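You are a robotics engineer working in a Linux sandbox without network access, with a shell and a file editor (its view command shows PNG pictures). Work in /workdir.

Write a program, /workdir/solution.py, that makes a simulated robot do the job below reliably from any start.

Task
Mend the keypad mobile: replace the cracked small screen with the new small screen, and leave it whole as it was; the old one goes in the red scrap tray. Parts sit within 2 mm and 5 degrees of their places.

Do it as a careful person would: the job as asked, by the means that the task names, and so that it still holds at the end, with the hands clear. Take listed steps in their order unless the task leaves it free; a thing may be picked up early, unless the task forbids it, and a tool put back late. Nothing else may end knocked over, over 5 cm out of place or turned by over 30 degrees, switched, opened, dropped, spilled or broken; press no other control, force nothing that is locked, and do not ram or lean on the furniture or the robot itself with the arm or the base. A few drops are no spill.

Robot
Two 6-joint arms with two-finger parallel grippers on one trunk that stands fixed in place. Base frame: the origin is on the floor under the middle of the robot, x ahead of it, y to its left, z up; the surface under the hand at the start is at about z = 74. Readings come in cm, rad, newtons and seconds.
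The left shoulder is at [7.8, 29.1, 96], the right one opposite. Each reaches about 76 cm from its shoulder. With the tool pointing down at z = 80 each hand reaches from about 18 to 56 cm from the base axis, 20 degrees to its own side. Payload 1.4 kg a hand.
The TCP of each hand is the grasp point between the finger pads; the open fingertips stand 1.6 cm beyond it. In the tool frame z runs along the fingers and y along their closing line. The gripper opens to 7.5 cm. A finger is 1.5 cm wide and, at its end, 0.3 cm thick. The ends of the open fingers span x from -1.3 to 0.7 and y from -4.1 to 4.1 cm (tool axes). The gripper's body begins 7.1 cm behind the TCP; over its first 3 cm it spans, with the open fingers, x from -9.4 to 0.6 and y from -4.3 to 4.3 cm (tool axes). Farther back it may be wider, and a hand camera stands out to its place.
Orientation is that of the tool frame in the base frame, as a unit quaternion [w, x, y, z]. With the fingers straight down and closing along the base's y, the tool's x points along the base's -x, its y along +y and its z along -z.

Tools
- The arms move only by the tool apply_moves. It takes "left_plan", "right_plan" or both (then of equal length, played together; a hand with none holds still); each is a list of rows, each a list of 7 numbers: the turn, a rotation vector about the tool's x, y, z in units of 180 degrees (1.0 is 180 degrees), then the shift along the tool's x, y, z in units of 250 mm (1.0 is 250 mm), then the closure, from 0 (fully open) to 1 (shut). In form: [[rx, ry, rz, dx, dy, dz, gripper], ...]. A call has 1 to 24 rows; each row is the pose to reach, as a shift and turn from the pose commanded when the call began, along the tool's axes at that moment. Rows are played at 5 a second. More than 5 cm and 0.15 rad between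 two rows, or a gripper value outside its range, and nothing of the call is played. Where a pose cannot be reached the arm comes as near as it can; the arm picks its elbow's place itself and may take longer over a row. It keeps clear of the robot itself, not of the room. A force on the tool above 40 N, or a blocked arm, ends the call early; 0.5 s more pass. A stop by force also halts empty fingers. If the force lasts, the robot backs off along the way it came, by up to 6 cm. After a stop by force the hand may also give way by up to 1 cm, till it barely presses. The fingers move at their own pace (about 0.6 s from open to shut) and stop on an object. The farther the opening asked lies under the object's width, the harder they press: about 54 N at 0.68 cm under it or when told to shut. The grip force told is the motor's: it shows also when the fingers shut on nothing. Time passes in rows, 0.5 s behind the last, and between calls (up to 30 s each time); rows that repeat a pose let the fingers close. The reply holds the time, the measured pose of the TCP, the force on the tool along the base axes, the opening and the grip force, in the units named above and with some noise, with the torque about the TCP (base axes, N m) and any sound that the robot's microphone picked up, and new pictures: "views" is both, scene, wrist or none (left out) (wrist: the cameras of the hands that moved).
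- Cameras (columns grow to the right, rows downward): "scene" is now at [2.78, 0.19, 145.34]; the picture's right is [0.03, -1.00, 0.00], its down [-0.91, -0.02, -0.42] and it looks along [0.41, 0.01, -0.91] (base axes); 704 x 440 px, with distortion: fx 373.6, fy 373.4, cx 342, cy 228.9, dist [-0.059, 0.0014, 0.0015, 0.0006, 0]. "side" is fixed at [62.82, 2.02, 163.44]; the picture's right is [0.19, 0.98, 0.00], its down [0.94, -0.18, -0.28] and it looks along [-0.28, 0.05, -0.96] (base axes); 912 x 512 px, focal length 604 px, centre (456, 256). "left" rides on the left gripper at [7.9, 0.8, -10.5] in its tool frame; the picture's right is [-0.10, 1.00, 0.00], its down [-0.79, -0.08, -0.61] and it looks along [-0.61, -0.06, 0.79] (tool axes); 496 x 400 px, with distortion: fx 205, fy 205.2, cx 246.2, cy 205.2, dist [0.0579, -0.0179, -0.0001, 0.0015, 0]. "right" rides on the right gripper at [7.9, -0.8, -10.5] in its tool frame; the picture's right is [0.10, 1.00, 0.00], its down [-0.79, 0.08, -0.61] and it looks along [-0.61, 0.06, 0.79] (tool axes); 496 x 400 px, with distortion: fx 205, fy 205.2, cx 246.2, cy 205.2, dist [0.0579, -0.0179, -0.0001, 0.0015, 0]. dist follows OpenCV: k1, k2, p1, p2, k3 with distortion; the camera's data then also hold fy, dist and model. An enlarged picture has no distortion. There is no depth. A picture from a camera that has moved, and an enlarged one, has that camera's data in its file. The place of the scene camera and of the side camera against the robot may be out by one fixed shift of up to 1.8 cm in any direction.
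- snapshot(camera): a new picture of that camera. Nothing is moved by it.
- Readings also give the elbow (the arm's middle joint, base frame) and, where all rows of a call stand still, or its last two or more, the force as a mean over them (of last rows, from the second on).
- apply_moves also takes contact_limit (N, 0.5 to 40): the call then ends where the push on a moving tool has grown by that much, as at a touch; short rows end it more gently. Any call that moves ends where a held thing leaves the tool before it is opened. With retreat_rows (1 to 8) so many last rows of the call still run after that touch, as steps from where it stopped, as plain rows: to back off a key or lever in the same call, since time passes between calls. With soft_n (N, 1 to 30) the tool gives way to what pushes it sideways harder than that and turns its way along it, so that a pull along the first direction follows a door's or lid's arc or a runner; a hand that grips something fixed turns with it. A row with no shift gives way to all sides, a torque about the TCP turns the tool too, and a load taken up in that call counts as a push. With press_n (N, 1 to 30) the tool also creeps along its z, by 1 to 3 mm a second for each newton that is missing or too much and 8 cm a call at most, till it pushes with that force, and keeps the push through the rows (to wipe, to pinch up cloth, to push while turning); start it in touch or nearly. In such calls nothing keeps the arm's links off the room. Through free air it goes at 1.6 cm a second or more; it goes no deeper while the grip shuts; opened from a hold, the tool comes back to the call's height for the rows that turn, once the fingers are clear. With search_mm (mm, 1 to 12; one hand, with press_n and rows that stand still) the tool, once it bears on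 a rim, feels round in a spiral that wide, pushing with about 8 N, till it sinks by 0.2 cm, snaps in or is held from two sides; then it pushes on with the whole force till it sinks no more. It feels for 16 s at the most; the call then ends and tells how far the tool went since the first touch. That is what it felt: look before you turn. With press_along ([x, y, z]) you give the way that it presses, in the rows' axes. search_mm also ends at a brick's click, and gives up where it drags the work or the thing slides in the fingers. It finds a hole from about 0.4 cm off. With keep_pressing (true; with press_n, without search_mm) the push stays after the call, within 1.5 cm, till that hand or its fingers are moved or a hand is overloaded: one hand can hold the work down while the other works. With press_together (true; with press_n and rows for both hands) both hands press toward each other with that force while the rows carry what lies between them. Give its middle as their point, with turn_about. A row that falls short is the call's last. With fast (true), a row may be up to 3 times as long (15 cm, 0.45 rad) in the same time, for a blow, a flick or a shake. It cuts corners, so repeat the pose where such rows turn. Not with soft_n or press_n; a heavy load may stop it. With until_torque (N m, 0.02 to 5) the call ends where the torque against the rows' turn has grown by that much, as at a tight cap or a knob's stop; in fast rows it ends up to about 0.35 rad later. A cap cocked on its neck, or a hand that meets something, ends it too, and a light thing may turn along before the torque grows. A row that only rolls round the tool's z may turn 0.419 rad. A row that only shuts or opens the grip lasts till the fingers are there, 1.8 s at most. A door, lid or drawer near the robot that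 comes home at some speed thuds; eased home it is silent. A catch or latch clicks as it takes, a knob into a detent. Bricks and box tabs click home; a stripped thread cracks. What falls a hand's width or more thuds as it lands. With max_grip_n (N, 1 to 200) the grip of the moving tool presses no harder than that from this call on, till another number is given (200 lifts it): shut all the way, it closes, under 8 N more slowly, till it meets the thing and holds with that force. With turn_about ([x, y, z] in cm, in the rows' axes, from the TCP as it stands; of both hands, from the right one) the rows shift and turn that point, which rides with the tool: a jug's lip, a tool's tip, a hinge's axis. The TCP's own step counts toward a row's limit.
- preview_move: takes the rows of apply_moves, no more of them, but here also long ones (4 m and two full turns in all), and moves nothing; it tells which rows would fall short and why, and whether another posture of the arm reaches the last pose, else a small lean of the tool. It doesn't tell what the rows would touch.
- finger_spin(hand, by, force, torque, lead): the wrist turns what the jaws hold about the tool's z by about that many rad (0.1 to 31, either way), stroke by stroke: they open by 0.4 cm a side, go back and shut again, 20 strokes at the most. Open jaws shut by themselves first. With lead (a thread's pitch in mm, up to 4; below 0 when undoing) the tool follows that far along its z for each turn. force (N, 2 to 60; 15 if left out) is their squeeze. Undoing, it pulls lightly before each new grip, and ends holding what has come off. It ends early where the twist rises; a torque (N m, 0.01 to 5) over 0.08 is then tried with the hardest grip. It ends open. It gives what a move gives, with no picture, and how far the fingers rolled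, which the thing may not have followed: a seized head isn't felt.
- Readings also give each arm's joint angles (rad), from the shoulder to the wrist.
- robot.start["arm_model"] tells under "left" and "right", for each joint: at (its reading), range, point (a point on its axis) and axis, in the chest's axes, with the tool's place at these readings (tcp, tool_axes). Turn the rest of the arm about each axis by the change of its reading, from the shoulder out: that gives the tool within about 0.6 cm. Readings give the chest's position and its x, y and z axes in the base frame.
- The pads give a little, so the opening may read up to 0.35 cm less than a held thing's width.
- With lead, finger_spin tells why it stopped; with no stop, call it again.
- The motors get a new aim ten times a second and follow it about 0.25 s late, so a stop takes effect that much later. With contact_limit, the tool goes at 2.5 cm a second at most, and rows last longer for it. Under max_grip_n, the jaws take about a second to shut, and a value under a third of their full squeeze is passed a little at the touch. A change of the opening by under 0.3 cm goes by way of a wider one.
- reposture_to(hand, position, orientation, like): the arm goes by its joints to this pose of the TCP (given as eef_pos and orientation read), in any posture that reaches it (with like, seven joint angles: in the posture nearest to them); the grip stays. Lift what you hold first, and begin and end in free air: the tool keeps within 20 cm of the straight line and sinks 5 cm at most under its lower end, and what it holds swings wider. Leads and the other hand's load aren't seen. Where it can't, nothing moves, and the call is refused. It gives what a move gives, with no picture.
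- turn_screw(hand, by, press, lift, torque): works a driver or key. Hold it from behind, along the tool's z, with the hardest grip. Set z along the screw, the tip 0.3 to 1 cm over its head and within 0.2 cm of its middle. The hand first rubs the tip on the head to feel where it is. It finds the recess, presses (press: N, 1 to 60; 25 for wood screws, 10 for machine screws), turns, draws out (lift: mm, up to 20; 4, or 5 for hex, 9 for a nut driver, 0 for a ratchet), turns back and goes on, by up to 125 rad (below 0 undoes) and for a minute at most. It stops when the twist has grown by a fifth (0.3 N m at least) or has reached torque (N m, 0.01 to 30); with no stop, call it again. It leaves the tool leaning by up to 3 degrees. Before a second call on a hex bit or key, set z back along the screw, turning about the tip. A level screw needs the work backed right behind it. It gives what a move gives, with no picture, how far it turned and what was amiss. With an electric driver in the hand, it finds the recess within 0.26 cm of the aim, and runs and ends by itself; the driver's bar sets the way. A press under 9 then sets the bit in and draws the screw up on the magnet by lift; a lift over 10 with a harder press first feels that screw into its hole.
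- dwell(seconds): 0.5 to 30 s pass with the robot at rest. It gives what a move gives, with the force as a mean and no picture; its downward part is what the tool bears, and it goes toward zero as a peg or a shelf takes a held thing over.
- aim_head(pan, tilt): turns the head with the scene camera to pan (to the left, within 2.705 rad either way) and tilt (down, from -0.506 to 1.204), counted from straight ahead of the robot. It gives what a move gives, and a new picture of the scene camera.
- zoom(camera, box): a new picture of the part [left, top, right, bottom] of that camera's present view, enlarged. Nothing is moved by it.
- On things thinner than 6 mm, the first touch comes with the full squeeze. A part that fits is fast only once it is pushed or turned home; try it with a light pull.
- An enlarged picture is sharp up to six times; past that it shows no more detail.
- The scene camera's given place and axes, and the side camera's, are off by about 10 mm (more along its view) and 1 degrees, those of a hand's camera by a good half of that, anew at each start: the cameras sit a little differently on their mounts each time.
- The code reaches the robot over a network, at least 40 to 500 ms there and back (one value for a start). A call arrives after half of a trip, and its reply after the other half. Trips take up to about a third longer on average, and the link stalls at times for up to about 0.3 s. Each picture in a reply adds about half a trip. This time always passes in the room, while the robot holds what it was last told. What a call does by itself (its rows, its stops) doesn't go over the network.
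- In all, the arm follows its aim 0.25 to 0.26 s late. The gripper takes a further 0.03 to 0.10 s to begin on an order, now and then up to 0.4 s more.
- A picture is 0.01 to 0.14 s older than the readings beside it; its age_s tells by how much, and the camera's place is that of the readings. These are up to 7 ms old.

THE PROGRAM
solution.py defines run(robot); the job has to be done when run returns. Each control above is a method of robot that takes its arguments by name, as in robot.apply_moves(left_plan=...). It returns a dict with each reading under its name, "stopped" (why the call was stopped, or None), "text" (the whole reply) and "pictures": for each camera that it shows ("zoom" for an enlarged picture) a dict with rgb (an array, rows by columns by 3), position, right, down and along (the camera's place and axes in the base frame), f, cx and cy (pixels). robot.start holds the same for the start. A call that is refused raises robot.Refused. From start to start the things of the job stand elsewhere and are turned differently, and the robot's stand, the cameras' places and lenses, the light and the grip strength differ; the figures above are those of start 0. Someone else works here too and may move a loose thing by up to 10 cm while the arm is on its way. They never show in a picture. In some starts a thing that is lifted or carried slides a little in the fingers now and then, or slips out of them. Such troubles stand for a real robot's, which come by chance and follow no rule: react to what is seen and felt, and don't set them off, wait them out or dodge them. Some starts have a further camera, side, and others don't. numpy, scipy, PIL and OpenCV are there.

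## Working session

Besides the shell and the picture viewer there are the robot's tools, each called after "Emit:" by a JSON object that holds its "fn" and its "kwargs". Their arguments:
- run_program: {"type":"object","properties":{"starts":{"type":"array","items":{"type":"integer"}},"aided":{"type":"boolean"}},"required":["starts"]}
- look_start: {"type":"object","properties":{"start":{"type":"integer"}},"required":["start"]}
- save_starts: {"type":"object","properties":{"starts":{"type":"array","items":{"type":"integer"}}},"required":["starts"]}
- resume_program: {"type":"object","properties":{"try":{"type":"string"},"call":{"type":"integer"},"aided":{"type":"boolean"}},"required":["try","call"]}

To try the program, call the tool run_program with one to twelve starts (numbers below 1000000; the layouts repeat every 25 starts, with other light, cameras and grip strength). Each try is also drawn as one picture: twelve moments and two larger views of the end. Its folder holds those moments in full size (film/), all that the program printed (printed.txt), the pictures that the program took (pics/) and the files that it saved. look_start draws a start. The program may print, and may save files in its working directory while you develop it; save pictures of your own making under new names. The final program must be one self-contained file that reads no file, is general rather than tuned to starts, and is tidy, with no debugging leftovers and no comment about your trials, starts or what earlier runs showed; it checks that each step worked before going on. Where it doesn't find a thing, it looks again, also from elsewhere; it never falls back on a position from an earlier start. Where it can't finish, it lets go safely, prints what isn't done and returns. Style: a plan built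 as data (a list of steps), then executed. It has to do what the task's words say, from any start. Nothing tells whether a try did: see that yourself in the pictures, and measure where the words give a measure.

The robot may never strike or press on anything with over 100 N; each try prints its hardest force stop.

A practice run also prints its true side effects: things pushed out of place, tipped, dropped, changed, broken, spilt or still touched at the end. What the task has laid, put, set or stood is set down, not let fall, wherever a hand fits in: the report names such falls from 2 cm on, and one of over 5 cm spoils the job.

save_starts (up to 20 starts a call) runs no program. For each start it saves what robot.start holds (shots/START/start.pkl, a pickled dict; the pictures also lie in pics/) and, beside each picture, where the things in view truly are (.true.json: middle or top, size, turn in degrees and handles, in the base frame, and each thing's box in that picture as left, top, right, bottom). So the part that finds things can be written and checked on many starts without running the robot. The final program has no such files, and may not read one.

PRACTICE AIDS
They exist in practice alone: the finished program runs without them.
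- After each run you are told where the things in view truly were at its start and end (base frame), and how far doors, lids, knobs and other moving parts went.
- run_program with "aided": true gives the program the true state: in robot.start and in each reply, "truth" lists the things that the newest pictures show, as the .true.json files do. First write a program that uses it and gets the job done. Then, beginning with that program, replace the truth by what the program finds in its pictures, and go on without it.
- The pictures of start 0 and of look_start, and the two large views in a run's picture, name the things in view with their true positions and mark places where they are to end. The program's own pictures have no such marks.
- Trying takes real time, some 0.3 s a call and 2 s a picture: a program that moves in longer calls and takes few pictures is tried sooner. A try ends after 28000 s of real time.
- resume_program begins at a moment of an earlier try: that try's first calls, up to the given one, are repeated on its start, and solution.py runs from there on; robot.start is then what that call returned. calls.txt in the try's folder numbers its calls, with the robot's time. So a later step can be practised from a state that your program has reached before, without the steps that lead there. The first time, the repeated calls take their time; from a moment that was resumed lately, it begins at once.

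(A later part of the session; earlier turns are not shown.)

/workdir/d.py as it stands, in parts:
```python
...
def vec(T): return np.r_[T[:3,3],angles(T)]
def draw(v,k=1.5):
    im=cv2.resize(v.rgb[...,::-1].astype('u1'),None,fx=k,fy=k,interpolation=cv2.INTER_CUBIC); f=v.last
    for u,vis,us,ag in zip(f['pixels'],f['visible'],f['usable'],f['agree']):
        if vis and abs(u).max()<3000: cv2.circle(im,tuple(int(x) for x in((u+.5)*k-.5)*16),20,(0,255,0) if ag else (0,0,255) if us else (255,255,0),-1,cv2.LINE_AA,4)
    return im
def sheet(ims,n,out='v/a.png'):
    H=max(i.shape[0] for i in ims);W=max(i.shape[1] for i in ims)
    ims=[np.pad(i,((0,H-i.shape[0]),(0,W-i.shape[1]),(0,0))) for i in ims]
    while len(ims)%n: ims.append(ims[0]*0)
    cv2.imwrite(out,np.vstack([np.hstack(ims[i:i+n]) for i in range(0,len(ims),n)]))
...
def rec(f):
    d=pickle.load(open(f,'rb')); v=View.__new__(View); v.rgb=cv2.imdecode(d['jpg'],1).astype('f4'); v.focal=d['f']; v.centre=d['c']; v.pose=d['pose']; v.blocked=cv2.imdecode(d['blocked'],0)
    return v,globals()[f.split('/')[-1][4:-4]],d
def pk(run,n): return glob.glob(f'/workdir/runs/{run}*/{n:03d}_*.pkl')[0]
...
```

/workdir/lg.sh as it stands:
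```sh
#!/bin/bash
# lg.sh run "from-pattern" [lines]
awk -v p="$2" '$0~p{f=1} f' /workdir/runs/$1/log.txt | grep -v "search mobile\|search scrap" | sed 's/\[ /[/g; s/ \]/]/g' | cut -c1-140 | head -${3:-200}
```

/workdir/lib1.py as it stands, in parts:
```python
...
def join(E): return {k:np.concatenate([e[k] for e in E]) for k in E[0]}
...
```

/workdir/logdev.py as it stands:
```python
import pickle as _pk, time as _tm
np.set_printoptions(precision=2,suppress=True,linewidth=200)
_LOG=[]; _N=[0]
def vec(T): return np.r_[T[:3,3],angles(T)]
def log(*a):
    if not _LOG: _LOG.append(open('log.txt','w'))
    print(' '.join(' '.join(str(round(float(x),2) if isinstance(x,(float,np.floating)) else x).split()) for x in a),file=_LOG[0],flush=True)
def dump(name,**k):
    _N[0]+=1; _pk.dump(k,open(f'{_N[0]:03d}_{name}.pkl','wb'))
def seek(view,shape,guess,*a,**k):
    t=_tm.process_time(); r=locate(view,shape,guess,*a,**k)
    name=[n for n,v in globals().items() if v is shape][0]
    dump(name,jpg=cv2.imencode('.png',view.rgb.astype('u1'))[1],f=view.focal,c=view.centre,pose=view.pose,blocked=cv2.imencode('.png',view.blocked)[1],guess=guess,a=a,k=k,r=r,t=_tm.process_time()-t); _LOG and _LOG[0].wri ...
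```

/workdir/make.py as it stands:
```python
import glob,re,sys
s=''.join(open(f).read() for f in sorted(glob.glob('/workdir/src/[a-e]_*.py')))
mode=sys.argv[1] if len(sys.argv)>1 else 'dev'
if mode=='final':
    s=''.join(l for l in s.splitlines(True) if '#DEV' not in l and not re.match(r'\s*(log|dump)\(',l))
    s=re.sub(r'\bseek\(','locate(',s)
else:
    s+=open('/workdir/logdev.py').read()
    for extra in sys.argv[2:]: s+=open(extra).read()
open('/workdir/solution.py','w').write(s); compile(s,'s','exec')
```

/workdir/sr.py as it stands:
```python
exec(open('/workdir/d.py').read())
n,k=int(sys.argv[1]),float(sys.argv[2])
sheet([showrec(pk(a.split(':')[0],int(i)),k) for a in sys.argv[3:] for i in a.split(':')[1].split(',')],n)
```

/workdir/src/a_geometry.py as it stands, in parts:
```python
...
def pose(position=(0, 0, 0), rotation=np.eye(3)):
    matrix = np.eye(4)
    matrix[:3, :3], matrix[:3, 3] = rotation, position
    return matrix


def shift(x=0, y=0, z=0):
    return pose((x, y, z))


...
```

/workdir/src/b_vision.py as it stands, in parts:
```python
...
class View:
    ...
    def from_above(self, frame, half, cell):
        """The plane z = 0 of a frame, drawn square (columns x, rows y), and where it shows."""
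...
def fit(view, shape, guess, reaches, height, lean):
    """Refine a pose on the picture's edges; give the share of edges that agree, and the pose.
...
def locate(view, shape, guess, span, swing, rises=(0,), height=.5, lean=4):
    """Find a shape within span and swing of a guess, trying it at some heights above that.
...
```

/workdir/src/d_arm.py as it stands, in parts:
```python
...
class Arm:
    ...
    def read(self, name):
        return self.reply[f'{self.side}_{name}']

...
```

```bash
cd /workdir && ./lg.sh 015_start114 "put in the new" 200 | sed -n '61,200p' | grep -v "settle\|ease\|align\|held"; echo; ./lg.sh 015_start7 "put in the new" 200 | grep -v "settle\|ease"; echo; ./lg.sh 015_start101 "put in the new" 200 | grep -v "settle\|ease" | head -32
```

```text
#91 see new screen 0.99 [-0. 0.01 0.05 0.01 -0.01 -0.11]
shut -0.05 [0.12 -0.07 0.06 0.21 0.31 0.08]
carry [43.16 0.8 75.8 0. 0. 0.65]
pushed 0.1 [0.01 0.16 0.22 -0.03 -0.31 0.09]
pushed 0.45 [0.05 0.04 0.17 -0.03 -0.31 0.09]
pushed 0.1 [0.05 0.08 0.18 0.01 -0.18 0.05]
pushed 0.45 [0.06 0.05 0.16 0. -0.18 0.16]
pushed 0.1 [0.06 0.05 0.17 0.08 -0.01 0.09]
pushed 0.45 [0.05 0.05 0.15 0.18 -0.12 0.22]
pushed 0.1 [0.05 0.05 0.2 0.12 -0.16 0.03]
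pushed 0.45 [0.03 0.05 0.16 0.11 -0.16 0.15]
TROUBLE the new screen does not go home
carry [23. -8. 74. 0. 0. 1.11]
touch -0.6 [1.94 1.64 1.27 0.97 0.72 0.4 0.1 0.06 0.06] [0.4, 0.3, 2.6]

==== put in the new screen
grip new screen right 0 14 True
#49 #50 see new screen 1.0 [-0.2 0.48 0.45 0.88 1.2 -0.29]
#51 see new screen 1.0 [0.01 0.05 -0.03 0.21 -0.15 -0.04]
#52 see new screen 1.0 [-0.03 0.05 0.07 -0.1 -0.09 0.21]
shut -0.12 [-0.11 0.05 -0.01 -0.13 -0.19 0.12]
#53 held new screen 1.0 [-0.04 0.07 0.02 2.16 -0.17 -0.05]
carry [53.98 -5.93 75.8 0. 0. 0.32]
#54 #55 #56 #57 held new screen 0.81 [0.02 -0.01 -0.03 0.02 -0.22 -0.08]
#58 #59 align 0.94 [-0.08 -0.06 0.02 0.09 0.32 -0.01]
#60 align 0.93 [0. 0.14 0. -0.04 -0.13 0.01]
pushed 0.1 [0.02 0.09 0.1 0.3 -0.17 -0.08]
pushed 0.45 [0.03 0.08 0.07 0.18 -0.17 -0.1]
#61 align 0.94 [0.04 -0.1 0.06 -0.01 -0.07 0.05]
#62 seated 1.0 [0.03 -0. -0.02 0.02 -0.03 -0.2]
==== click on the screen clip
grip screen clip right 0 14 True
#64 #65 see screen clip 0.99 [0.28 -0.27 -0.16 -0.44 -0.29 -0.45]
#66 see screen clip 0.88 [-0.12 0.05 0.11 0.31 0.52 0.01]
#67 see screen clip 0.84 [-0.08 0.14 0.02 -0.01 -0.1 0.23]
shut -0.05 [0.03 0. -0. -0.11 -0.09 -0.07]
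#68 #69 #70 #71 held screen clip 0.87 [0.24 0.03 -0.13 0.23 -0.54 -0.16]
carry [53.98 -5.93 75.95 0. 0. 0.32]
#72 #73 #74 #75 held screen clip 0.83 [-0.06 -0.02 0.04 0.59 0.64 0.52]
#76 #77 align 0.94 [-0.04 0.08 -0.13 -0.11 -0. -0.02]
#78 align 0.93 [0.08 -0.07 0.12 0.1 -0.08 -0.06]
heard snap
pushed 0.35 [0.05 0.07 -0.17 0.19 -0.12 0.07]
#79 align 0.94 [0. -0.01 -0.05 0.02 0.11 -0.06]
#80 seated 0.97 [-0.01 -0. 0.01 0.04 -0.03 -0.46]
==== click on the front cover
grip front cover right 0 7 True
#82 #83 see front cover 0.98 [0.01 0.17 -0.1 0.5 0.4 -0.02]
#84 see front cover 0.95 [0.01 0.01 0.04 0.38 -0.11 0.04]
#85 see front cover 0.96 [-0.02 0.03 -0. 0.01 -0.14 0.04]
shut -0.09 [-0. 0.03 0.03 0.07 -0. -0.11]
#86 held front cover 0.95 [-0.01 0.03 0.02 0.01 0.06 0.21]
carry [51.38 -5.94 75.6 0. 0. 0.32]
#87 held front cover 0.95 [-0.01 -0. 0.01 -0.09 0.14 0.04]
#88 #89 align 0.08 [-0.05 0.1 -0.09 0.33 0.16 0.]
TROUBLE the holder does not show in the hand's picture
carry [37. -14. 74. 0. 0. 0.56]
touch -0.9 [1.89 1.53 1.32 1. 0.78 0.35 0.09 -0.1 -0.12 -0.14] [0.3, 0.4, 5.0]
grip front cover right 0 7 True
mount [-0.08 -0.26 0.55 0.12 0.08 -0.23] 0.79
#95 #96 align 0.97 [-0.12 0.01 -0.05 1.07 0.06 -0.15]
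bias [2.84 -0.04 -0.13] [-2.09 0.74 -3.43]
grip front cover right 0 7 True
#97 #98 see front cover 0.98 [0.23 0.04 0.05 -0.94 0.06 0.18]
#99 see front cover 0.97 [-0.08 0.07 0.02 0.22 0. -0.02]
#100 see front cover 0.95 [0.04 0.02 0.02 0.06 -0.17 -0.07]
shut -0.08 [0. -0.02 -0.03 0.06 -0.03 0.05]
#101 held front cover 0.94 [-0.02 -0.03 0.02 -0.47 0.02 -0.09]
carry [51.54 -5.66 75.6 0. 0. 0.31]
#102 held front cover 0.95 [-0.01 0.01 -0. 0.5 0.15 0.11]
#103 #104 align 0.06 [-0.1 -0.01 -0.01 -0.95 -0.04 0.25]
TROUBLE the holder does not show in the hand's picture
carry [37. -6. 74. 0. 0. 0.5]
touch -0.6 [1.96 1.61 1.23 1.02 0.76 0.44 0.22 0.13 0.11] [0.3, -0.9, 2.5]

==== put in the new screen
grip new screen left 0 0 True
#43 #44 see new screen 1.0 [0.23 -0.09 -0.51 0.3 0.37 -0.14]
#45 see new screen 1.0 [0.04 0.01 0.03 -0.05 -0.04 0.14]
#46 see new screen 1.0 [-0.09 -0.06 0.02 0.03 -0.02 -0.09]
shut -0.08 [-0.01 -0.03 -0.01 -0.05 0.04 0.1]
#47 held new screen 1.0 [0.01 -0.02 0.01 -0.85 -0.44 0.04]
carry [50.84 6.02 75.8 0. 0. 44.81]
#48 #49 #50 #51 held new screen 0.78 [0.01 -0.01 -0.05 0.1 -0.2 0.03]
#52 #53 align 0.98 [0.08 0.16 -0.16 0.24 -0.16 -0.08]
#54 align 0.99 [0.02 -0.05 0.06 -0.22 -0.14 -0.04]
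pushed 0.1 [-0. -0.08 0.06 -0.28 -0.18 -0.]
#55 align 0.98 [0.05 0.06 0.07 0.03 0.15 -0.02]
#56 seated 1.0 [0.01 0.02 -0.03 0.22 0.04 0.31]
==== click on the screen clip
grip screen clip left 0 0 True
#58 #59 see screen clip 0.94 [0.23 -0.04 -0.21 0.12 -0.23 0.16]
#60 see screen clip 0.93 [-0.05 -0.04 0.05 0.1 -0.04 0.15]
#61 see screen clip 0.88 [-0.06 -0. 0.03 -0.31 0.15 -0.34]
shut -0.03 [0. -0.03 -0.1 0.05 0.12 -0.11]
#62 #63 #64 #65 held screen clip 0.85 [-0.1 -0.01 0.07 1.17 0.41 0.72]
carry [50.84 6.02 75.95 0. 0. 44.81]
#66 #67 #68 #69 held screen clip 0.87 [-0.05 -0. 0.03 -0.33 0.46 -0.35]
#70 #71 align 0.97 [0.06 -0.03 -0.11 0.07 -0.07 0.]
#72 align 0.98 [-0.1 -0.02 0.03 -0.03 0.02 0.05]
heard snap
pushed 0.35 [0.02 -0.01 -0.01 0.13 0.27 -0.15]
#73 align 0.98 [-0.02 -0.01 0. -0.04 -0.08 -0.13]
#74 seated 0.95 [-0.01 -0. 0.01 0.02 -0.03 -0.44]
==== click on the front cover
grip front cover left 0 0 True
#76 #77 see front cover 0.98 [0.17 -0.01 -0.06 0.22 0.35 0.22]
```

```bash
cd /workdir && python3 sr.py 3 1.25 015_start114:55,61,53 015_start0:57 015_start7:88,87
```

```text
(no output)
```

View /workdir/v/a.png

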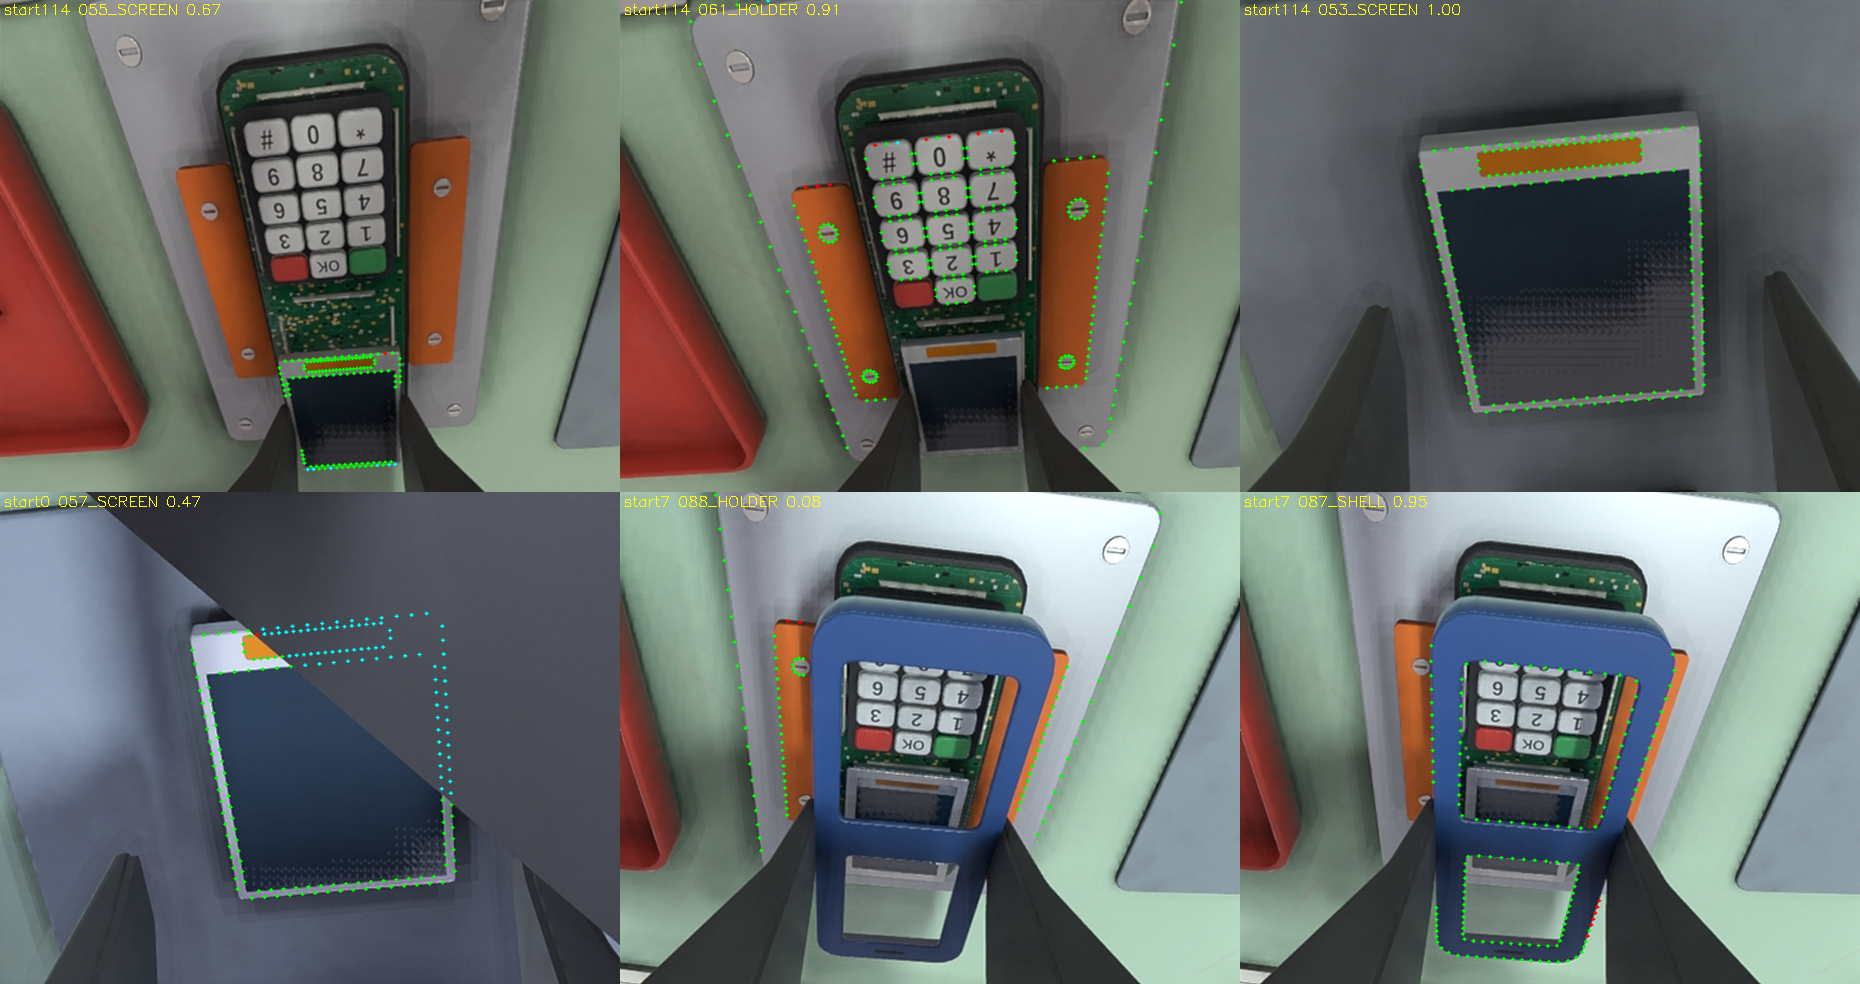

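```bash
cd /workdir && cat > t.py <<'EOF'
exec(open('/workdir/d.py').read())
v,sh,d=rec(pk('015_start0',57)); print(v.pose[:3,3]); v2,_,_=rec(pk('015_start0',56)); print(v2.pose[:3,3])
import os
for n in (53,54,55,61,62):
    f=pk('015_start114',n); print(n,os.path.getmtime(f))
for f in sorted(glob.glob('runs/015_start114/pics/*.png'))[33:46]: print(f[-12:],os.path.getmtime(f))
EOF
python3 t.py; sed -n '108,142p' runs/015_start114/calls.txt | tr '\n' ';'
```

```text
[15.479  5.317 90.651]
[15.247  5.329 95.412]
53 1797886477.783963
54 1797886508.567489
55 1797886517.577118
61 1797886536.9242156
62 1797886623.2850268
106_zoom.png 0.0
108_zoom.png 0.0
112_zoom.png 0.0
121_zoom.png 0.0
123_zoom.png 0.0
126_zoom.png 0.0
142_zoom.png 0.0
143_zoom.png 0.0
146_zoom.png 0.0
150_zoom.png 0.0
152_zoom.png 0.0
155_zoom.png 0.0
163_zoom.png 0.0
108 204.4 s apply_moves;109 205.3 s apply_moves;110 206.2 s apply_moves;111 207.0 s apply_moves;112 207.9 s apply_moves;113 208.7 s apply_moves;114 210.4 s apply_moves;115 212.0 s apply_moves;116 213.0 s apply_moves;117 213.2 s zoom;118 213.8 s zoom;119 216.4 s apply_moves;120 217.7 s reposture_to;121 217.9 s zoom;122 219.6 s reposture_to;123 220.8 s apply_moves;124 221.0 s zoom;125 223.7 s apply_moves;126 223.8 s zoom;127 225.4 s apply_moves;128 230.8 s apply_moves;129 231.0 s zoom;130 237.0 s apply_moves;131 242.4 s apply_moves;132 247.9 s apply_moves;133 251.2 s apply_moves;134 253.5 s apply_moves;135 253.7 s zoom;136 258.9 s apply_moves;137 259.1 s zoom;138 263.9 s apply_moves;139 269.3 s apply_moves;140 269.5 s zoom;141 276.8 s apply_moves;142 282.3 s apply_moves;
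```

```bash
cd /workdir && sed -n '142,150p' runs/015_start114/calls.txt | tr '\n' ';'; cat > exp.py <<'EOF'
def run(robot):
    import pickle
    def shot(name):
        r=robot.zoom(camera='left',box=[130,100,370,294]); pickle.dump(r,open(name+'.pkl','wb'))
    shot('a')
    robot.apply_moves(left_plan=[[0,0,0,0,0,0,1-4.3/7.5]]*4); shot('b')
    robot.apply_moves(left_plan=[[0,0,0,0,0,-z/25,1-4.3/7.5] for z in (.3,.6,1,1.5,2,2.5)]); shot('c')
EOF
python3 make.py dev exp.py
```

```text
142 282.3 s apply_moves;143 287.8 s apply_moves;144 293.2 s apply_moves;145 298.7 s apply_moves;146 304.2 s apply_moves;147 306.3 s apply_moves;148 306.4 s zoom;149 315.0 s apply_moves;150 320.5 s apply_moves;
```

Emit:
{"fn": "resume_program", "kwargs": {"try": "015_start114", "call": 146}}

```text
start 114: the program ran to its end; ended at 305 s after 5 calls; force stops 0; side effects: none; picture: runs/016_start114/film.png
truly, at the start (base frame, cm): keypad middle [41.2, -0.5, 76.2], turned -90.0 degrees; new small screen middle [32.0, 13.6, 75.2], turned -90.0 degrees; front cover middle [43.8, -0.5, 76.0], turned -90.0 degrees; cracked small screen middle [46.4, -0.5, 76.0], turned -90.0 degrees; scrap top [43.8, -13.5, 74.4], turned -90.0 degrees; vibration motor middle [33.1, 26.0, 75.2], turned -93.0 degrees; earpiece middle [38.1, 26.0, 75.2], turned -87.0 degrees; parts mat middle [40.8, 13.7, 74.5], turned -90.0 degrees; charging port board middle [43.3, 26.0, 75.2], turned -93.0 degrees; red scrap tray middle [43.8, -13.5, 75.1], turned -90.0 degrees; fingerprint sensor plate middle [48.5, 26.0, 75.0], turned -92.0 degrees; parts mat middle [43.3, 30.0, 74.5], turned -90.0 degrees; slotted speaker mesh middle [33.7, 34.2, 75.1], turned -90.0 degrees; loudspeaker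 middle [39.3, 34.2, 75.2], turned -87.0 degrees; twin camera middle [44.9, 34.2, 75.3], turned -94.0 degrees; small main board middle [53.9, 26.0, 75.2], turned -88.0 degrees
truly, at the end (base frame, cm): keypad middle [41.2, -0.5, 76.2], turned -90.0 degrees; new small screen middle [46.6, -0.5, 76.4], turned -91.0 degrees; screen clip middle [34.1, -7.6, 74.2], turned -90.0 degrees; front cover middle [30.5, -0.6, 74.5], turned -90.0 degrees; cracked small screen middle [46.4, -0.5, 76.0], turned -90.0 degrees; scrap top [43.8, -12.3, 74.4], turned -90.0 degrees; red scrap tray middle [43.8, -12.3, 75.1], turned -90.0 degrees; parts mat middle [40.8, 13.7, 74.5], turned -90.0 degrees; charging port board middle [43.3, 26.0, 75.2], turned -93.0 degrees; fingerprint sensor plate middle [48.5, 26.0, 75.0], turned -92.0 degrees; earpiece middle [38.1, 26.0, 75.2], turned -87.0 degrees; small main board middle [53.9, 26.0, 75.2], turned -88.0 degrees; leaflet middle [75.0, 0.5, 87.3], turned -84.0 degrees; vibration motor middle [33.1, 26.0, 75.2], turned -93.0 degrees; parts mat middle [43.3, 30.0, 74.5], turned -90.0 degrees; twin camera middle [44.9, 34.2, 75.3], turned -94.0 degrees
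```

```bash
cd /workdir && for r in 015_start114 015_start7 015_start101; do ./lg.sh $r "measure" 200 | grep "mount\|bias\|grip\|shut\|held\|touch" | head -22; echo; done
```

```text
mount [0.29 -0.16 -0.63 -0.54 -0.03 -0.05] 0.97
bias [-3.64 0.73 -0.01] [2.6 -1.62 -2.2]
grip front cover left 0 0 True
shut -0.07 [-0.01 -0.05 0.06 0.11 -0.19 -0.02]
#17 held front cover 0.95 [-0.01 -0.05 -0. -0.07 -0.18 0.03]
#18 held front cover 0.96 [0. 0. -0. 0.25 -0.1 0.03]
touch -0.6 [2.02 1.76 1.4 1.12 0.83 0.56 0.18 0.1 0.09] [0.3, 0.5, 1.9]
grip screen clip left 0 7 True
shut 0.0 [0.09 0.01 0.12 0.05 0.19 0.03]
#26 #27 #28 #29 held screen clip 0.89 [0.06 0.02 -0.05 -0.48 -0.95 -0.39]
#30 #31 #32 #33 held screen clip 0.86 [0.1 -0.01 -0.11 0.3 0.92 0.3]
touch -0.6 [2.06 1.79 1.47 1.2 0.94 0.61 0.27 0.11 0.11] [0.0, 0.8, 2.5]
grip cracked screen right 0 14 True
mount [0.11 -0.14 0.34 -0.18 0.27 0.94] 0.84
bias [-4.22 2.45 0.12] [-0.8 -2.39 -1.58]
grip cracked screen right 0 7 True
shut -0.06 [-0.03 0.02 -0.09 -0.02 -0.01 0.11]
#43 held cracked screen 0.92 [-0.01 0.03 0.05 1.23 -0.07 0.29]
#45 held cracked screen 0.96 [0. 0. -0. 0.04 -0.07 -0.]
touch -0.9 [2.06 1.7 1.46 1.13 0.79 0.49 0.22 -0.09 -0.15 -0.15] [0.1, -0.7, 3.3]
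grip new screen left 0 7 True
shut -0.08 [-0.01 0. 0.01 0. -0. -0.]

mount [-0.07 -0.25 0.55 0.09 0.04 -0.21] 0.95
bias [2.65 -0.51 -0.19] [-0.76 0.76 -3.5]
grip front cover right 0 7 True
shut -0.08 [-0.07 0.03 -0.07 0.01 -0.01 -0.08]
#21 held front cover 0.9 [-0.06 0.03 0.01 -0.08 0.13 0.12]
#22 held front cover 0.91 [0.02 -0. -0.02 0.02 -0.26 -0.09]
touch -0.9 [2.16 1.76 1.46 1.14 0.82 0.54 0.27 0.07 0.03 -0.04] [-1.3, -1.4, 4.3]
grip screen clip right 0 14 True
shut -0.09 [-0.03 0.01 0. -0.09 0.15 0.06]
#30 #31 #32 #33 held screen clip 0.77 [0.05 0.04 -0.07 -0.18 -0.19 -0.08]
#34 held screen clip 0.86 [0. -0.01 -0. 0.78 -0. 0.75]
touch -0.9 [1.9 1.7 1.36 1.1 0.84 0.52 0.23 -0.14 -0.27 -0.3] [-0.8, -1.2, 5.1]
grip cracked screen right 0 14 True
shut 1.04 [0.14 0.05 0.15 -0.15 0.04 0.09]
shut -0.05 [-0.05 0.02 -0. -0.04 -0.18 -0.04]
#42 held cracked screen 0.88 [0.02 0.03 0.03 0.13 0.01 -0.09]
#44 held cracked screen 0.99 [-0. 0. 0. 0.05 0. 0.02]
touch -0.9 [2.11 1.85 1.51 1.21 0.96 0.62 0.2 -0.1 -0.12 -0.18] [-2.7, -1.4, 4.9]
grip new screen right 0 14 True
shut -0.12 [-0.11 0.05 -0.01 -0.13 -0.19 0.12]
#53 held new screen 1.0 [-0.04 0.07 0.02 2.16 -0.17 -0.05]
#54 #55 #56 #57 held new screen 0.81 [0.02 -0.01 -0.03 0.02 -0.22 -0.08]

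mount [-0.29 0. 0.85 0.18 0.56 -0.61] 0.98
bias [0.05 -1.83 -0.05] [0.62 0.56 0.12]
grip front cover left 0 0 True
shut -0.09 [-0.04 -0.05 -0.03 0.2 -0.14 0.02]
#15 held front cover 0.97 [-0.18 -0.06 0. -0.22 -0.16 -0.11]
#16 held front cover 0.97 [0. 0.01 0. 0.29 -0.04 0.01]
touch -0.6 [2.22 1.78 1.5 1.19 0.76 0.49 0.19 0.19 0.15] [1.4, -0.6, 2.6]
grip screen clip left 0 0 True
shut -0.02 [0.05 -0.04 0.07 -0.05 0.11 0.06]
#24 held screen clip 0.86 [-0.12 -0.01 0.07 0.79 0.47 0.42]
#25 #26 #27 #28 held screen clip 0.87 [0.04 -0.02 -0.03 -0.25 -0.92 -0.01]
touch -0.6 [2.03 1.73 1.45 1.08 0.74 0.48 0.29 0.24 0.25] [1.2, 0.3, 2.6]
grip cracked screen left 180 0 True
shut -0.09 [-0.01 0.01 -0.02 0.13 0.26 0.03]
#36 held cracked screen 0.9 [-0.09 -0.02 0.01 0.14 -0.17 -0.07]
#38 held cracked screen 0.98 [0. 0. -0. 0.06 -0.08 -0.03]
touch -0.9 [2.02 1.75 1.47 1.26 0.77 0.66 0.35 -0.08 -0.25 -0.21] [1.9, -2.2, -0.3]
grip new screen left 0 0 True
shut -0.08 [-0.01 -0.03 -0.01 -0.05 0.04 0.1]
#47 held new screen 1.0 [0.01 -0.02 0.01 -0.85 -0.44 0.04]
#48 #49 #50 #51 held new screen 0.78 [0.01 -0.01 -0.05 0.1 -0.2 0.03]
grip screen clip left 0 0 True
```

```bash
cd /workdir && cat > t.py <<'EOF'
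exec(open('/workdir/d.py').read())
ims=[]
for run,ns in (('015_start114',(60,61,67,68)),('015_start101',(53,54)),('015_start7',(59,60))):
  for n in ns:
    v,sh,d=rec(pk(run,n)); H=d['r'][1]
    im,_=v.from_above(H@shift(2.6,0,1.95),220,.016); im=np.ascontiguousarray(im[...,::-1].clip(0,255).astype('u1'))
    for x in (-2.21,2.21):
        for y in (-1.7,1.7): cv2.circle(im,(int(220+x/.016),int(220+y/.016)),2,(0,0,255),-1)
    cv2.putText(im,f'{run[4:]} {n}',(3,14),0,.5,(0,255,255),1); ims.append(im)
sheet(ims,4)
EOF
python3 t.py;  ./lg.sh 015_start114 "put in the new" 200 | sed -n '61,200p' | grep "held" | head -4
```

```text
#92 held new screen 0.97 [-0.07 -0.07 0.01 0.01 0.06 0.35]
#93 #94 #95 #96 held new screen 0.83 [0. -0.01 -0.02 0.26 -0.18 0.09]
#100 #101 #102 #103 held new screen 0.75 [-0.01 -0. 0.01 -0.08 0.13 -0.23]
#107 #108 #109 #110 held new screen 0.8 [-0.01 -0. 0.01 0.06 0.01 0.05]
```

View /workdir/v/a.png

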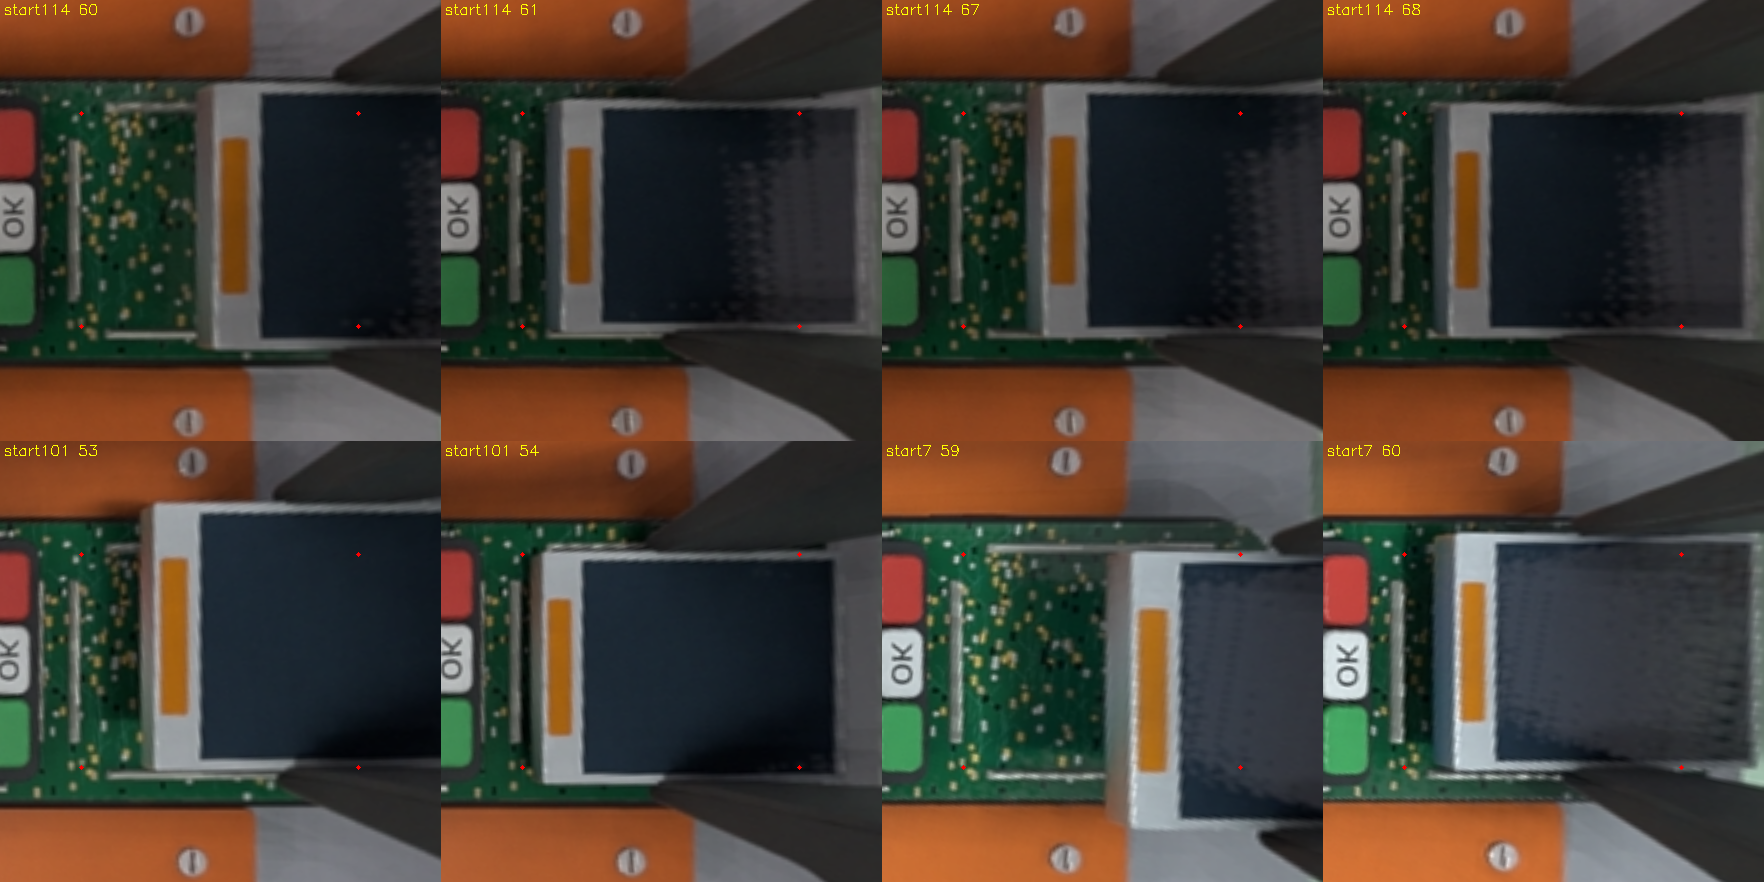

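```bash
cd /workdir && cat > t.py <<'EOF'
exec(open('/workdir/d.py').read())
ims=[]
for run,ns in (('015_start114',(26,30)),('015_start101',(24,25,62,66)),('015_start7',(30,34,68,72)),('014_start0',(30,31))):
  for n in ns:
    v,sh,d=rec(pk(run,n)); g=d['guess']
    q,T=locate(v,sh,g,.3,2,(0,),.03,1); q2,T2=fit(v,sh,g,(.15,.1,.05,.05),.03,1)
    print(run,n,round(d['r'][0],2),vec(inv(g)@d['r'][1]).round(2),round(q,2),vec(inv(g)@T).round(2),round(q2,2),vec(inv(g)@T2).round(2))
    im=draw(v,1); cv2.putText(im,f'{run[4:]} {n}',(3,14),0,.5,(0,255,255),1); ims.append(im)
sheet(ims,4)
EOF
python3 t.py
```

```text
015_start114 26 0.84 [ 0.06  0.02 -0.05 -0.48 -0.95 -0.39] 0.82 [ 0.04  0.   -0.   -0.09 -0.14 -0.03] 0.82 [ 0.02  0.   -0.   -0.01 -0.67  0.03]
015_start114 30 0.81 [ 0.1  -0.01 -0.11  0.3   0.92  0.3 ] 0.84 [ 0.02 -0.02 -0.01  0.1   1.34  0.09] 0.83 [ 0.02 -0.02 -0.01  0.09  1.35  0.08]
015_start101 24 0.86 [-0.12 -0.01  0.07  0.79  0.47  0.42] 0.68 [-0.07 -0.02  0.    0.08 -0.07  0.02] 0.69 [-0.07 -0.02  0.    0.07 -0.06  0.01]
015_start101 25 0.82 [ 0.04 -0.02 -0.03 -0.25 -0.92 -0.01] 0.83 [ 0.01 -0.01  0.   -0.22 -0.38 -0.16] 0.83 [ 0.01 -0.01  0.   -0.23 -0.38 -0.16]
015_start101 62 0.8 [-0.1  -0.01  0.07  1.17  0.41  0.72] 0.71 [-0.06 -0.    0.01 -0.17  0.02 -0.09] 0.75 [-0.05 -0.01  0.    0.19 -0.06  0.15]
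015_start101 66 0.82 [-0.05 -0.    0.03 -0.33  0.46 -0.35] 0.85 [-0.03  0.    0.   -0.15  0.2  -0.26] 0.85 [-0.03  0.    0.   -0.15  0.21 -0.26]
015_start7 30 0.72 [ 0.05  0.04 -0.07 -0.18 -0.19 -0.08] 0.74 [-0.02  0.02  0.    0.03  0.21  0.13] 0.74 [-0.02  0.02  0.    0.03  0.21  0.13]
015_start7 34 0.86 [ 0.   -0.01 -0.    0.78 -0.    0.75] 0.86 [ 0.   -0.01  0.    0.71  0.01  0.73] 0.81 [-0.   -0.    0.01  0.28  0.04  0.21]
015_start7 68 0.82 [ 0.24  0.03 -0.13  0.23 -0.54 -0.16] 0.72 [ 0.11  0.03 -0.03  0.25 -0.38 -0.05] 0.72 [ 0.09 -0.   -0.02  0.08 -0.33 -0.25]
015_start7 72 0.78 [-0.06 -0.02  0.04  0.59  0.64  0.52] 0.75 [-0.01 -0.   -0.    0.33  0.37  0.39] 0.75 [-0.01 -0.   -0.    0.34  0.37  0.39]
014_start0 30 0.88 [-0.03  0.01  0.04  0.68  0.3   0.26] 0.88 [-0.01  0.01  0.    0.29  0.06  0.07] 0.88 [-0.01  0.01  0.    0.29  0.06  0.07]
014_start0 31 0.87 [ 0.1  -0.02 -0.13 -0.22 -1.23 -0.  ] 0.82 [ 0.02  0.   -0.01 -0.2  -0.43 -0.11] 0.82 [ 0.02  0.   -0.01 -0.18 -0.43 -0.09]
```

View /workdir/v/a.png

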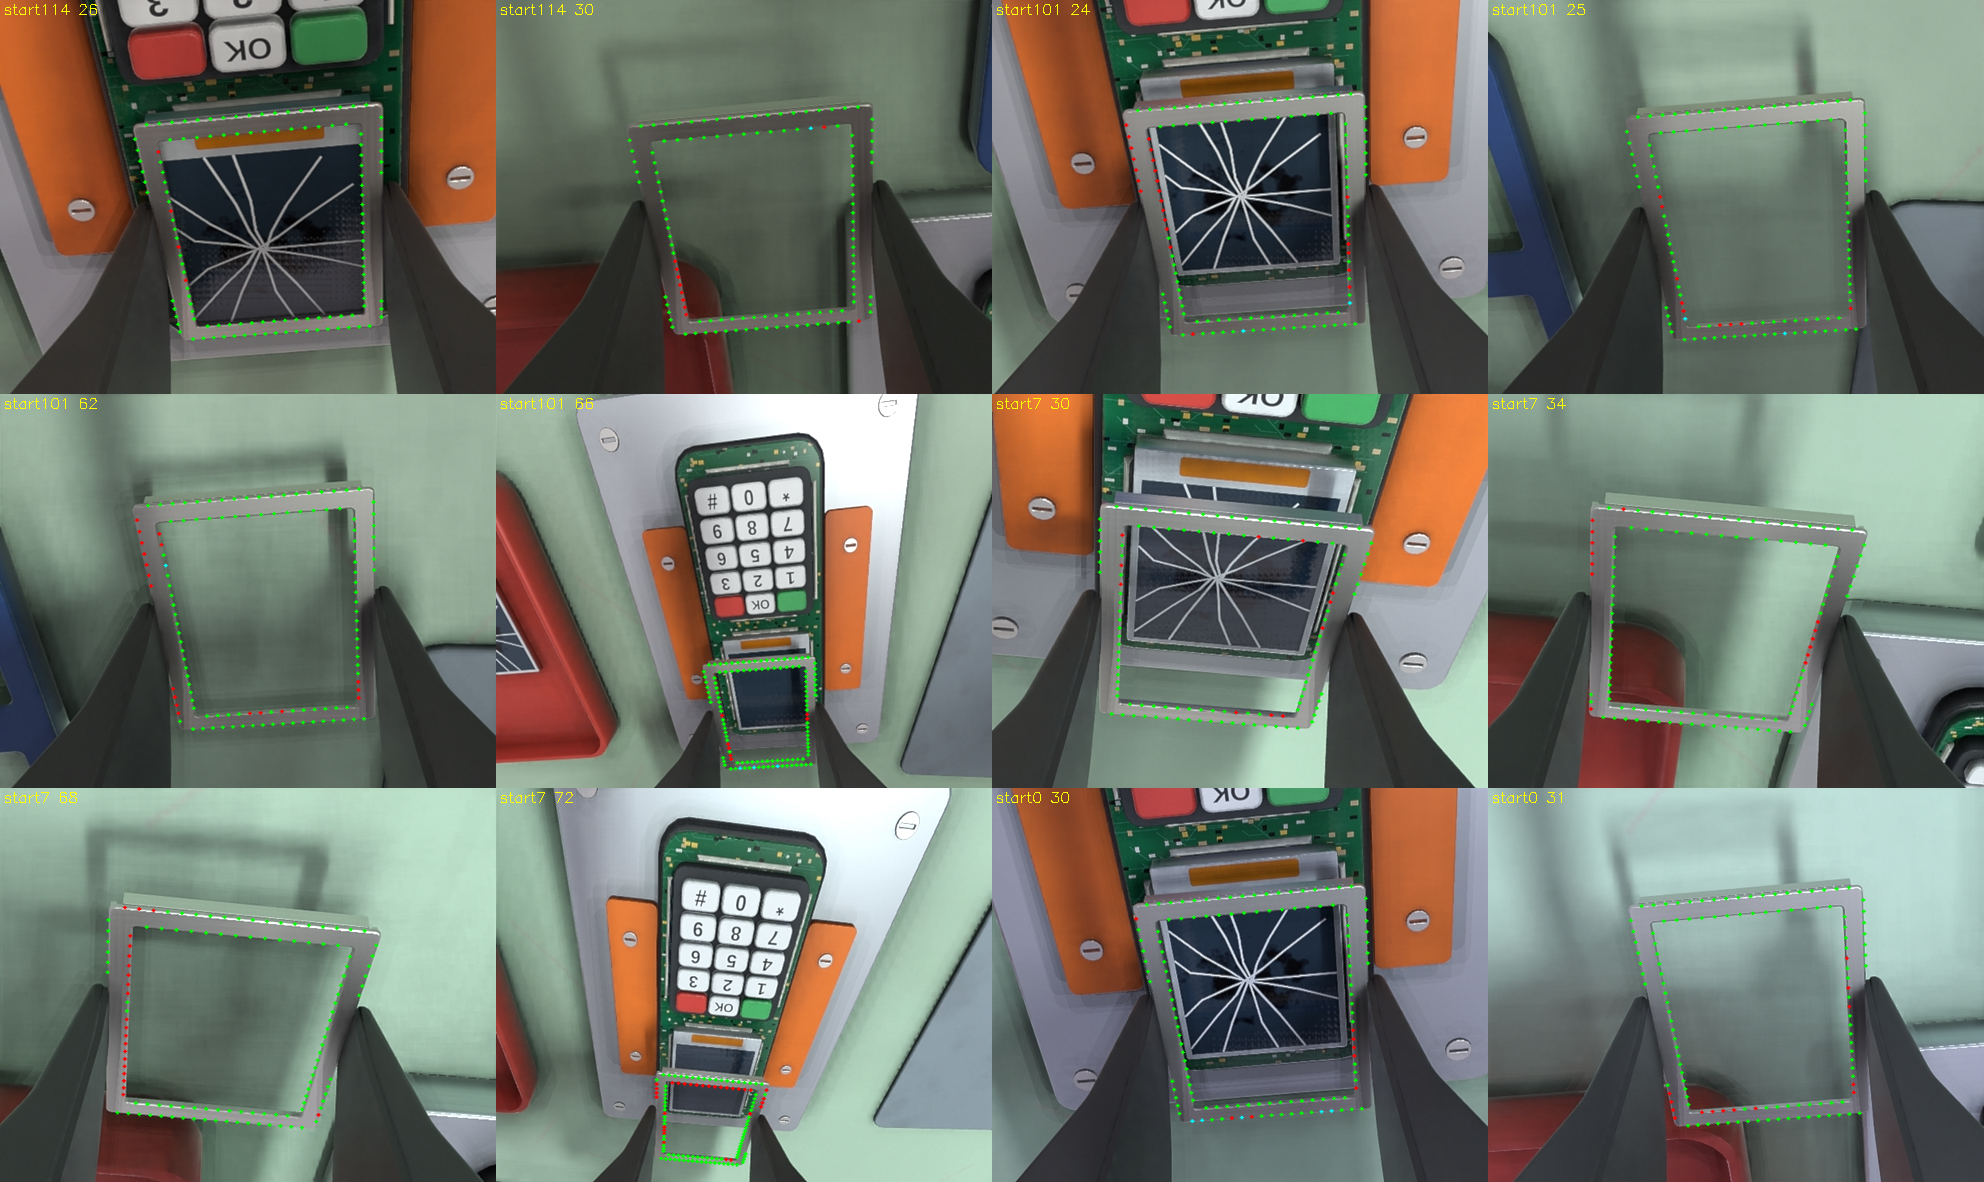

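```bash
cd /workdir && ./lg.sh 015_start7 "put the cracked" 14; grep -n "apply_moves" runs/015_start7/calls.txt | sed -n '48,64p' | tr '\n' ';'; python3 sr.py 2 1.2 015_start7:41,42
```

```text
==== put the cracked screen in the scrap tray
grip cracked screen right 0 14 True
#38 #39 align 0.96 [-0.03 -0.03 -0.04 -0.11 0.24 0.07]
#40 align 0.94 [0. -0.04 -0.01 0.04 -0.09 -0.06]
settle [-0.04 0.01 -0.02]
#41 align 0.93 [-0.05 0.1 0.01 -0.01 -0.04 0.13]
settle [-0.1 -0.1 -0.27]
settle [0.07 -0. 0.01]
settle [-0.13 -0.07 -0.2]
settle [-0.14 0.01 -0.16]
shut 1.04 [0.14 0.05 0.15 -0.15 0.04 0.09]
settle [-0. 0.02 -0.04]
shut -0.05 [-0.05 0.02 -0. -0.04 -0.18 -0.04]
#42 held cracked screen 0.88 [0.02 0.03 0.03 0.13 0.01 -0.09]
88:88 185.4 s apply_moves;90:90 189.4 s apply_moves;92:92 192.1 s apply_moves;93:93 197.9 s apply_moves;95:95 204.9 s apply_moves;96:96 210.7 s apply_moves;97:97 216.5 s apply_moves;98:98 222.3 s apply_moves;99:99 224.6 s apply_moves;100:100 226.7 s apply_moves;101:101 232.6 s apply_moves;102:102 235.8 s apply_moves;103:103 238.3 s apply_moves;105:105 243.1 s apply_moves;107:107 245.7 s apply_moves;109:109 248.7 s apply_moves;110:110 249.8 s apply_moves;
```

```bash
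cd /workdir && cat > st.py <<'EOF'
import glob,re,sys,numpy as np
np.set_printoptions(precision=2,suppress=True,linewidth=200)
for f in sorted(sum((glob.glob(f'runs/{a}*/log.txt') for a in sys.argv[1:]),[])):
    e=np.array([[float(x) for x in m.split()] for m in re.findall(r'settle \[([^\]]*)\]',open(f).read())])
    if len(e): print(f[5:-8],len(e),'mean',e.mean(0),'sd',e.std(0),'ok',(abs(e).max(1)<.065).mean().round(2),'z:',' '.join(str(int(round(z*100))) for z in e[:40,2]))
EOF
python3 st.py 014 015
```

```text
014_start0 8 mean [-0.03  0.01 -0.04] sd [0.06 0.02 0.05] ok 0.62 z: -11 -10 2 -3 -3 0 -9 4
014_start7 3 mean [-0.06 -0.02 -0.08] sd [0.09 0.06 0.14] ok 0.67 z: 1 -28 3
015_start0 10 mean [-0.04  0.01 -0.03] sd [0.03 0.04 0.03] ok 0.7 z: -7 -5 -3 -2 -6 -9 -4 -2 1 3
015_start101 34 mean [-0.03 -0.02 -0.02] sd [0.07 0.05 0.11] ok 0.26 z: -13 5 10 -1 -6 -14 -1 -3 -12 -10 -9 2 -14 9 -8 -3 0 12 13 12 15 -19 8 6 -17 -3 -6 2 -28 -7 8 -10 7 18
015_start114 42 mean [-0.02  0.01 -0.04] sd [0.04 0.03 0.08] ok 0.5 z: -5 2 -4 3 -1 -18 -7 10 -10 0 -5 -1 -1 -2 -7 -8 -3 11 -21 -10 -13 -28 -5 11 -3 0 0 3 -4 -4 -12 -10 -11 -9 4 0 3 -2 -1 8
015_start7 35 mean [-0.03 -0.01 -0.06] sd [0.06 0.06 0.09] ok 0.34 z: -10 -4 -8 -17 -4 -2 -27 1 -20 -16 -4 -1 -16 -12 -13 5 -13 -16 -33 2 4 -13 -3 3 5 7 0 -6 -6 -3 8 -7 -1 -4 2
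```

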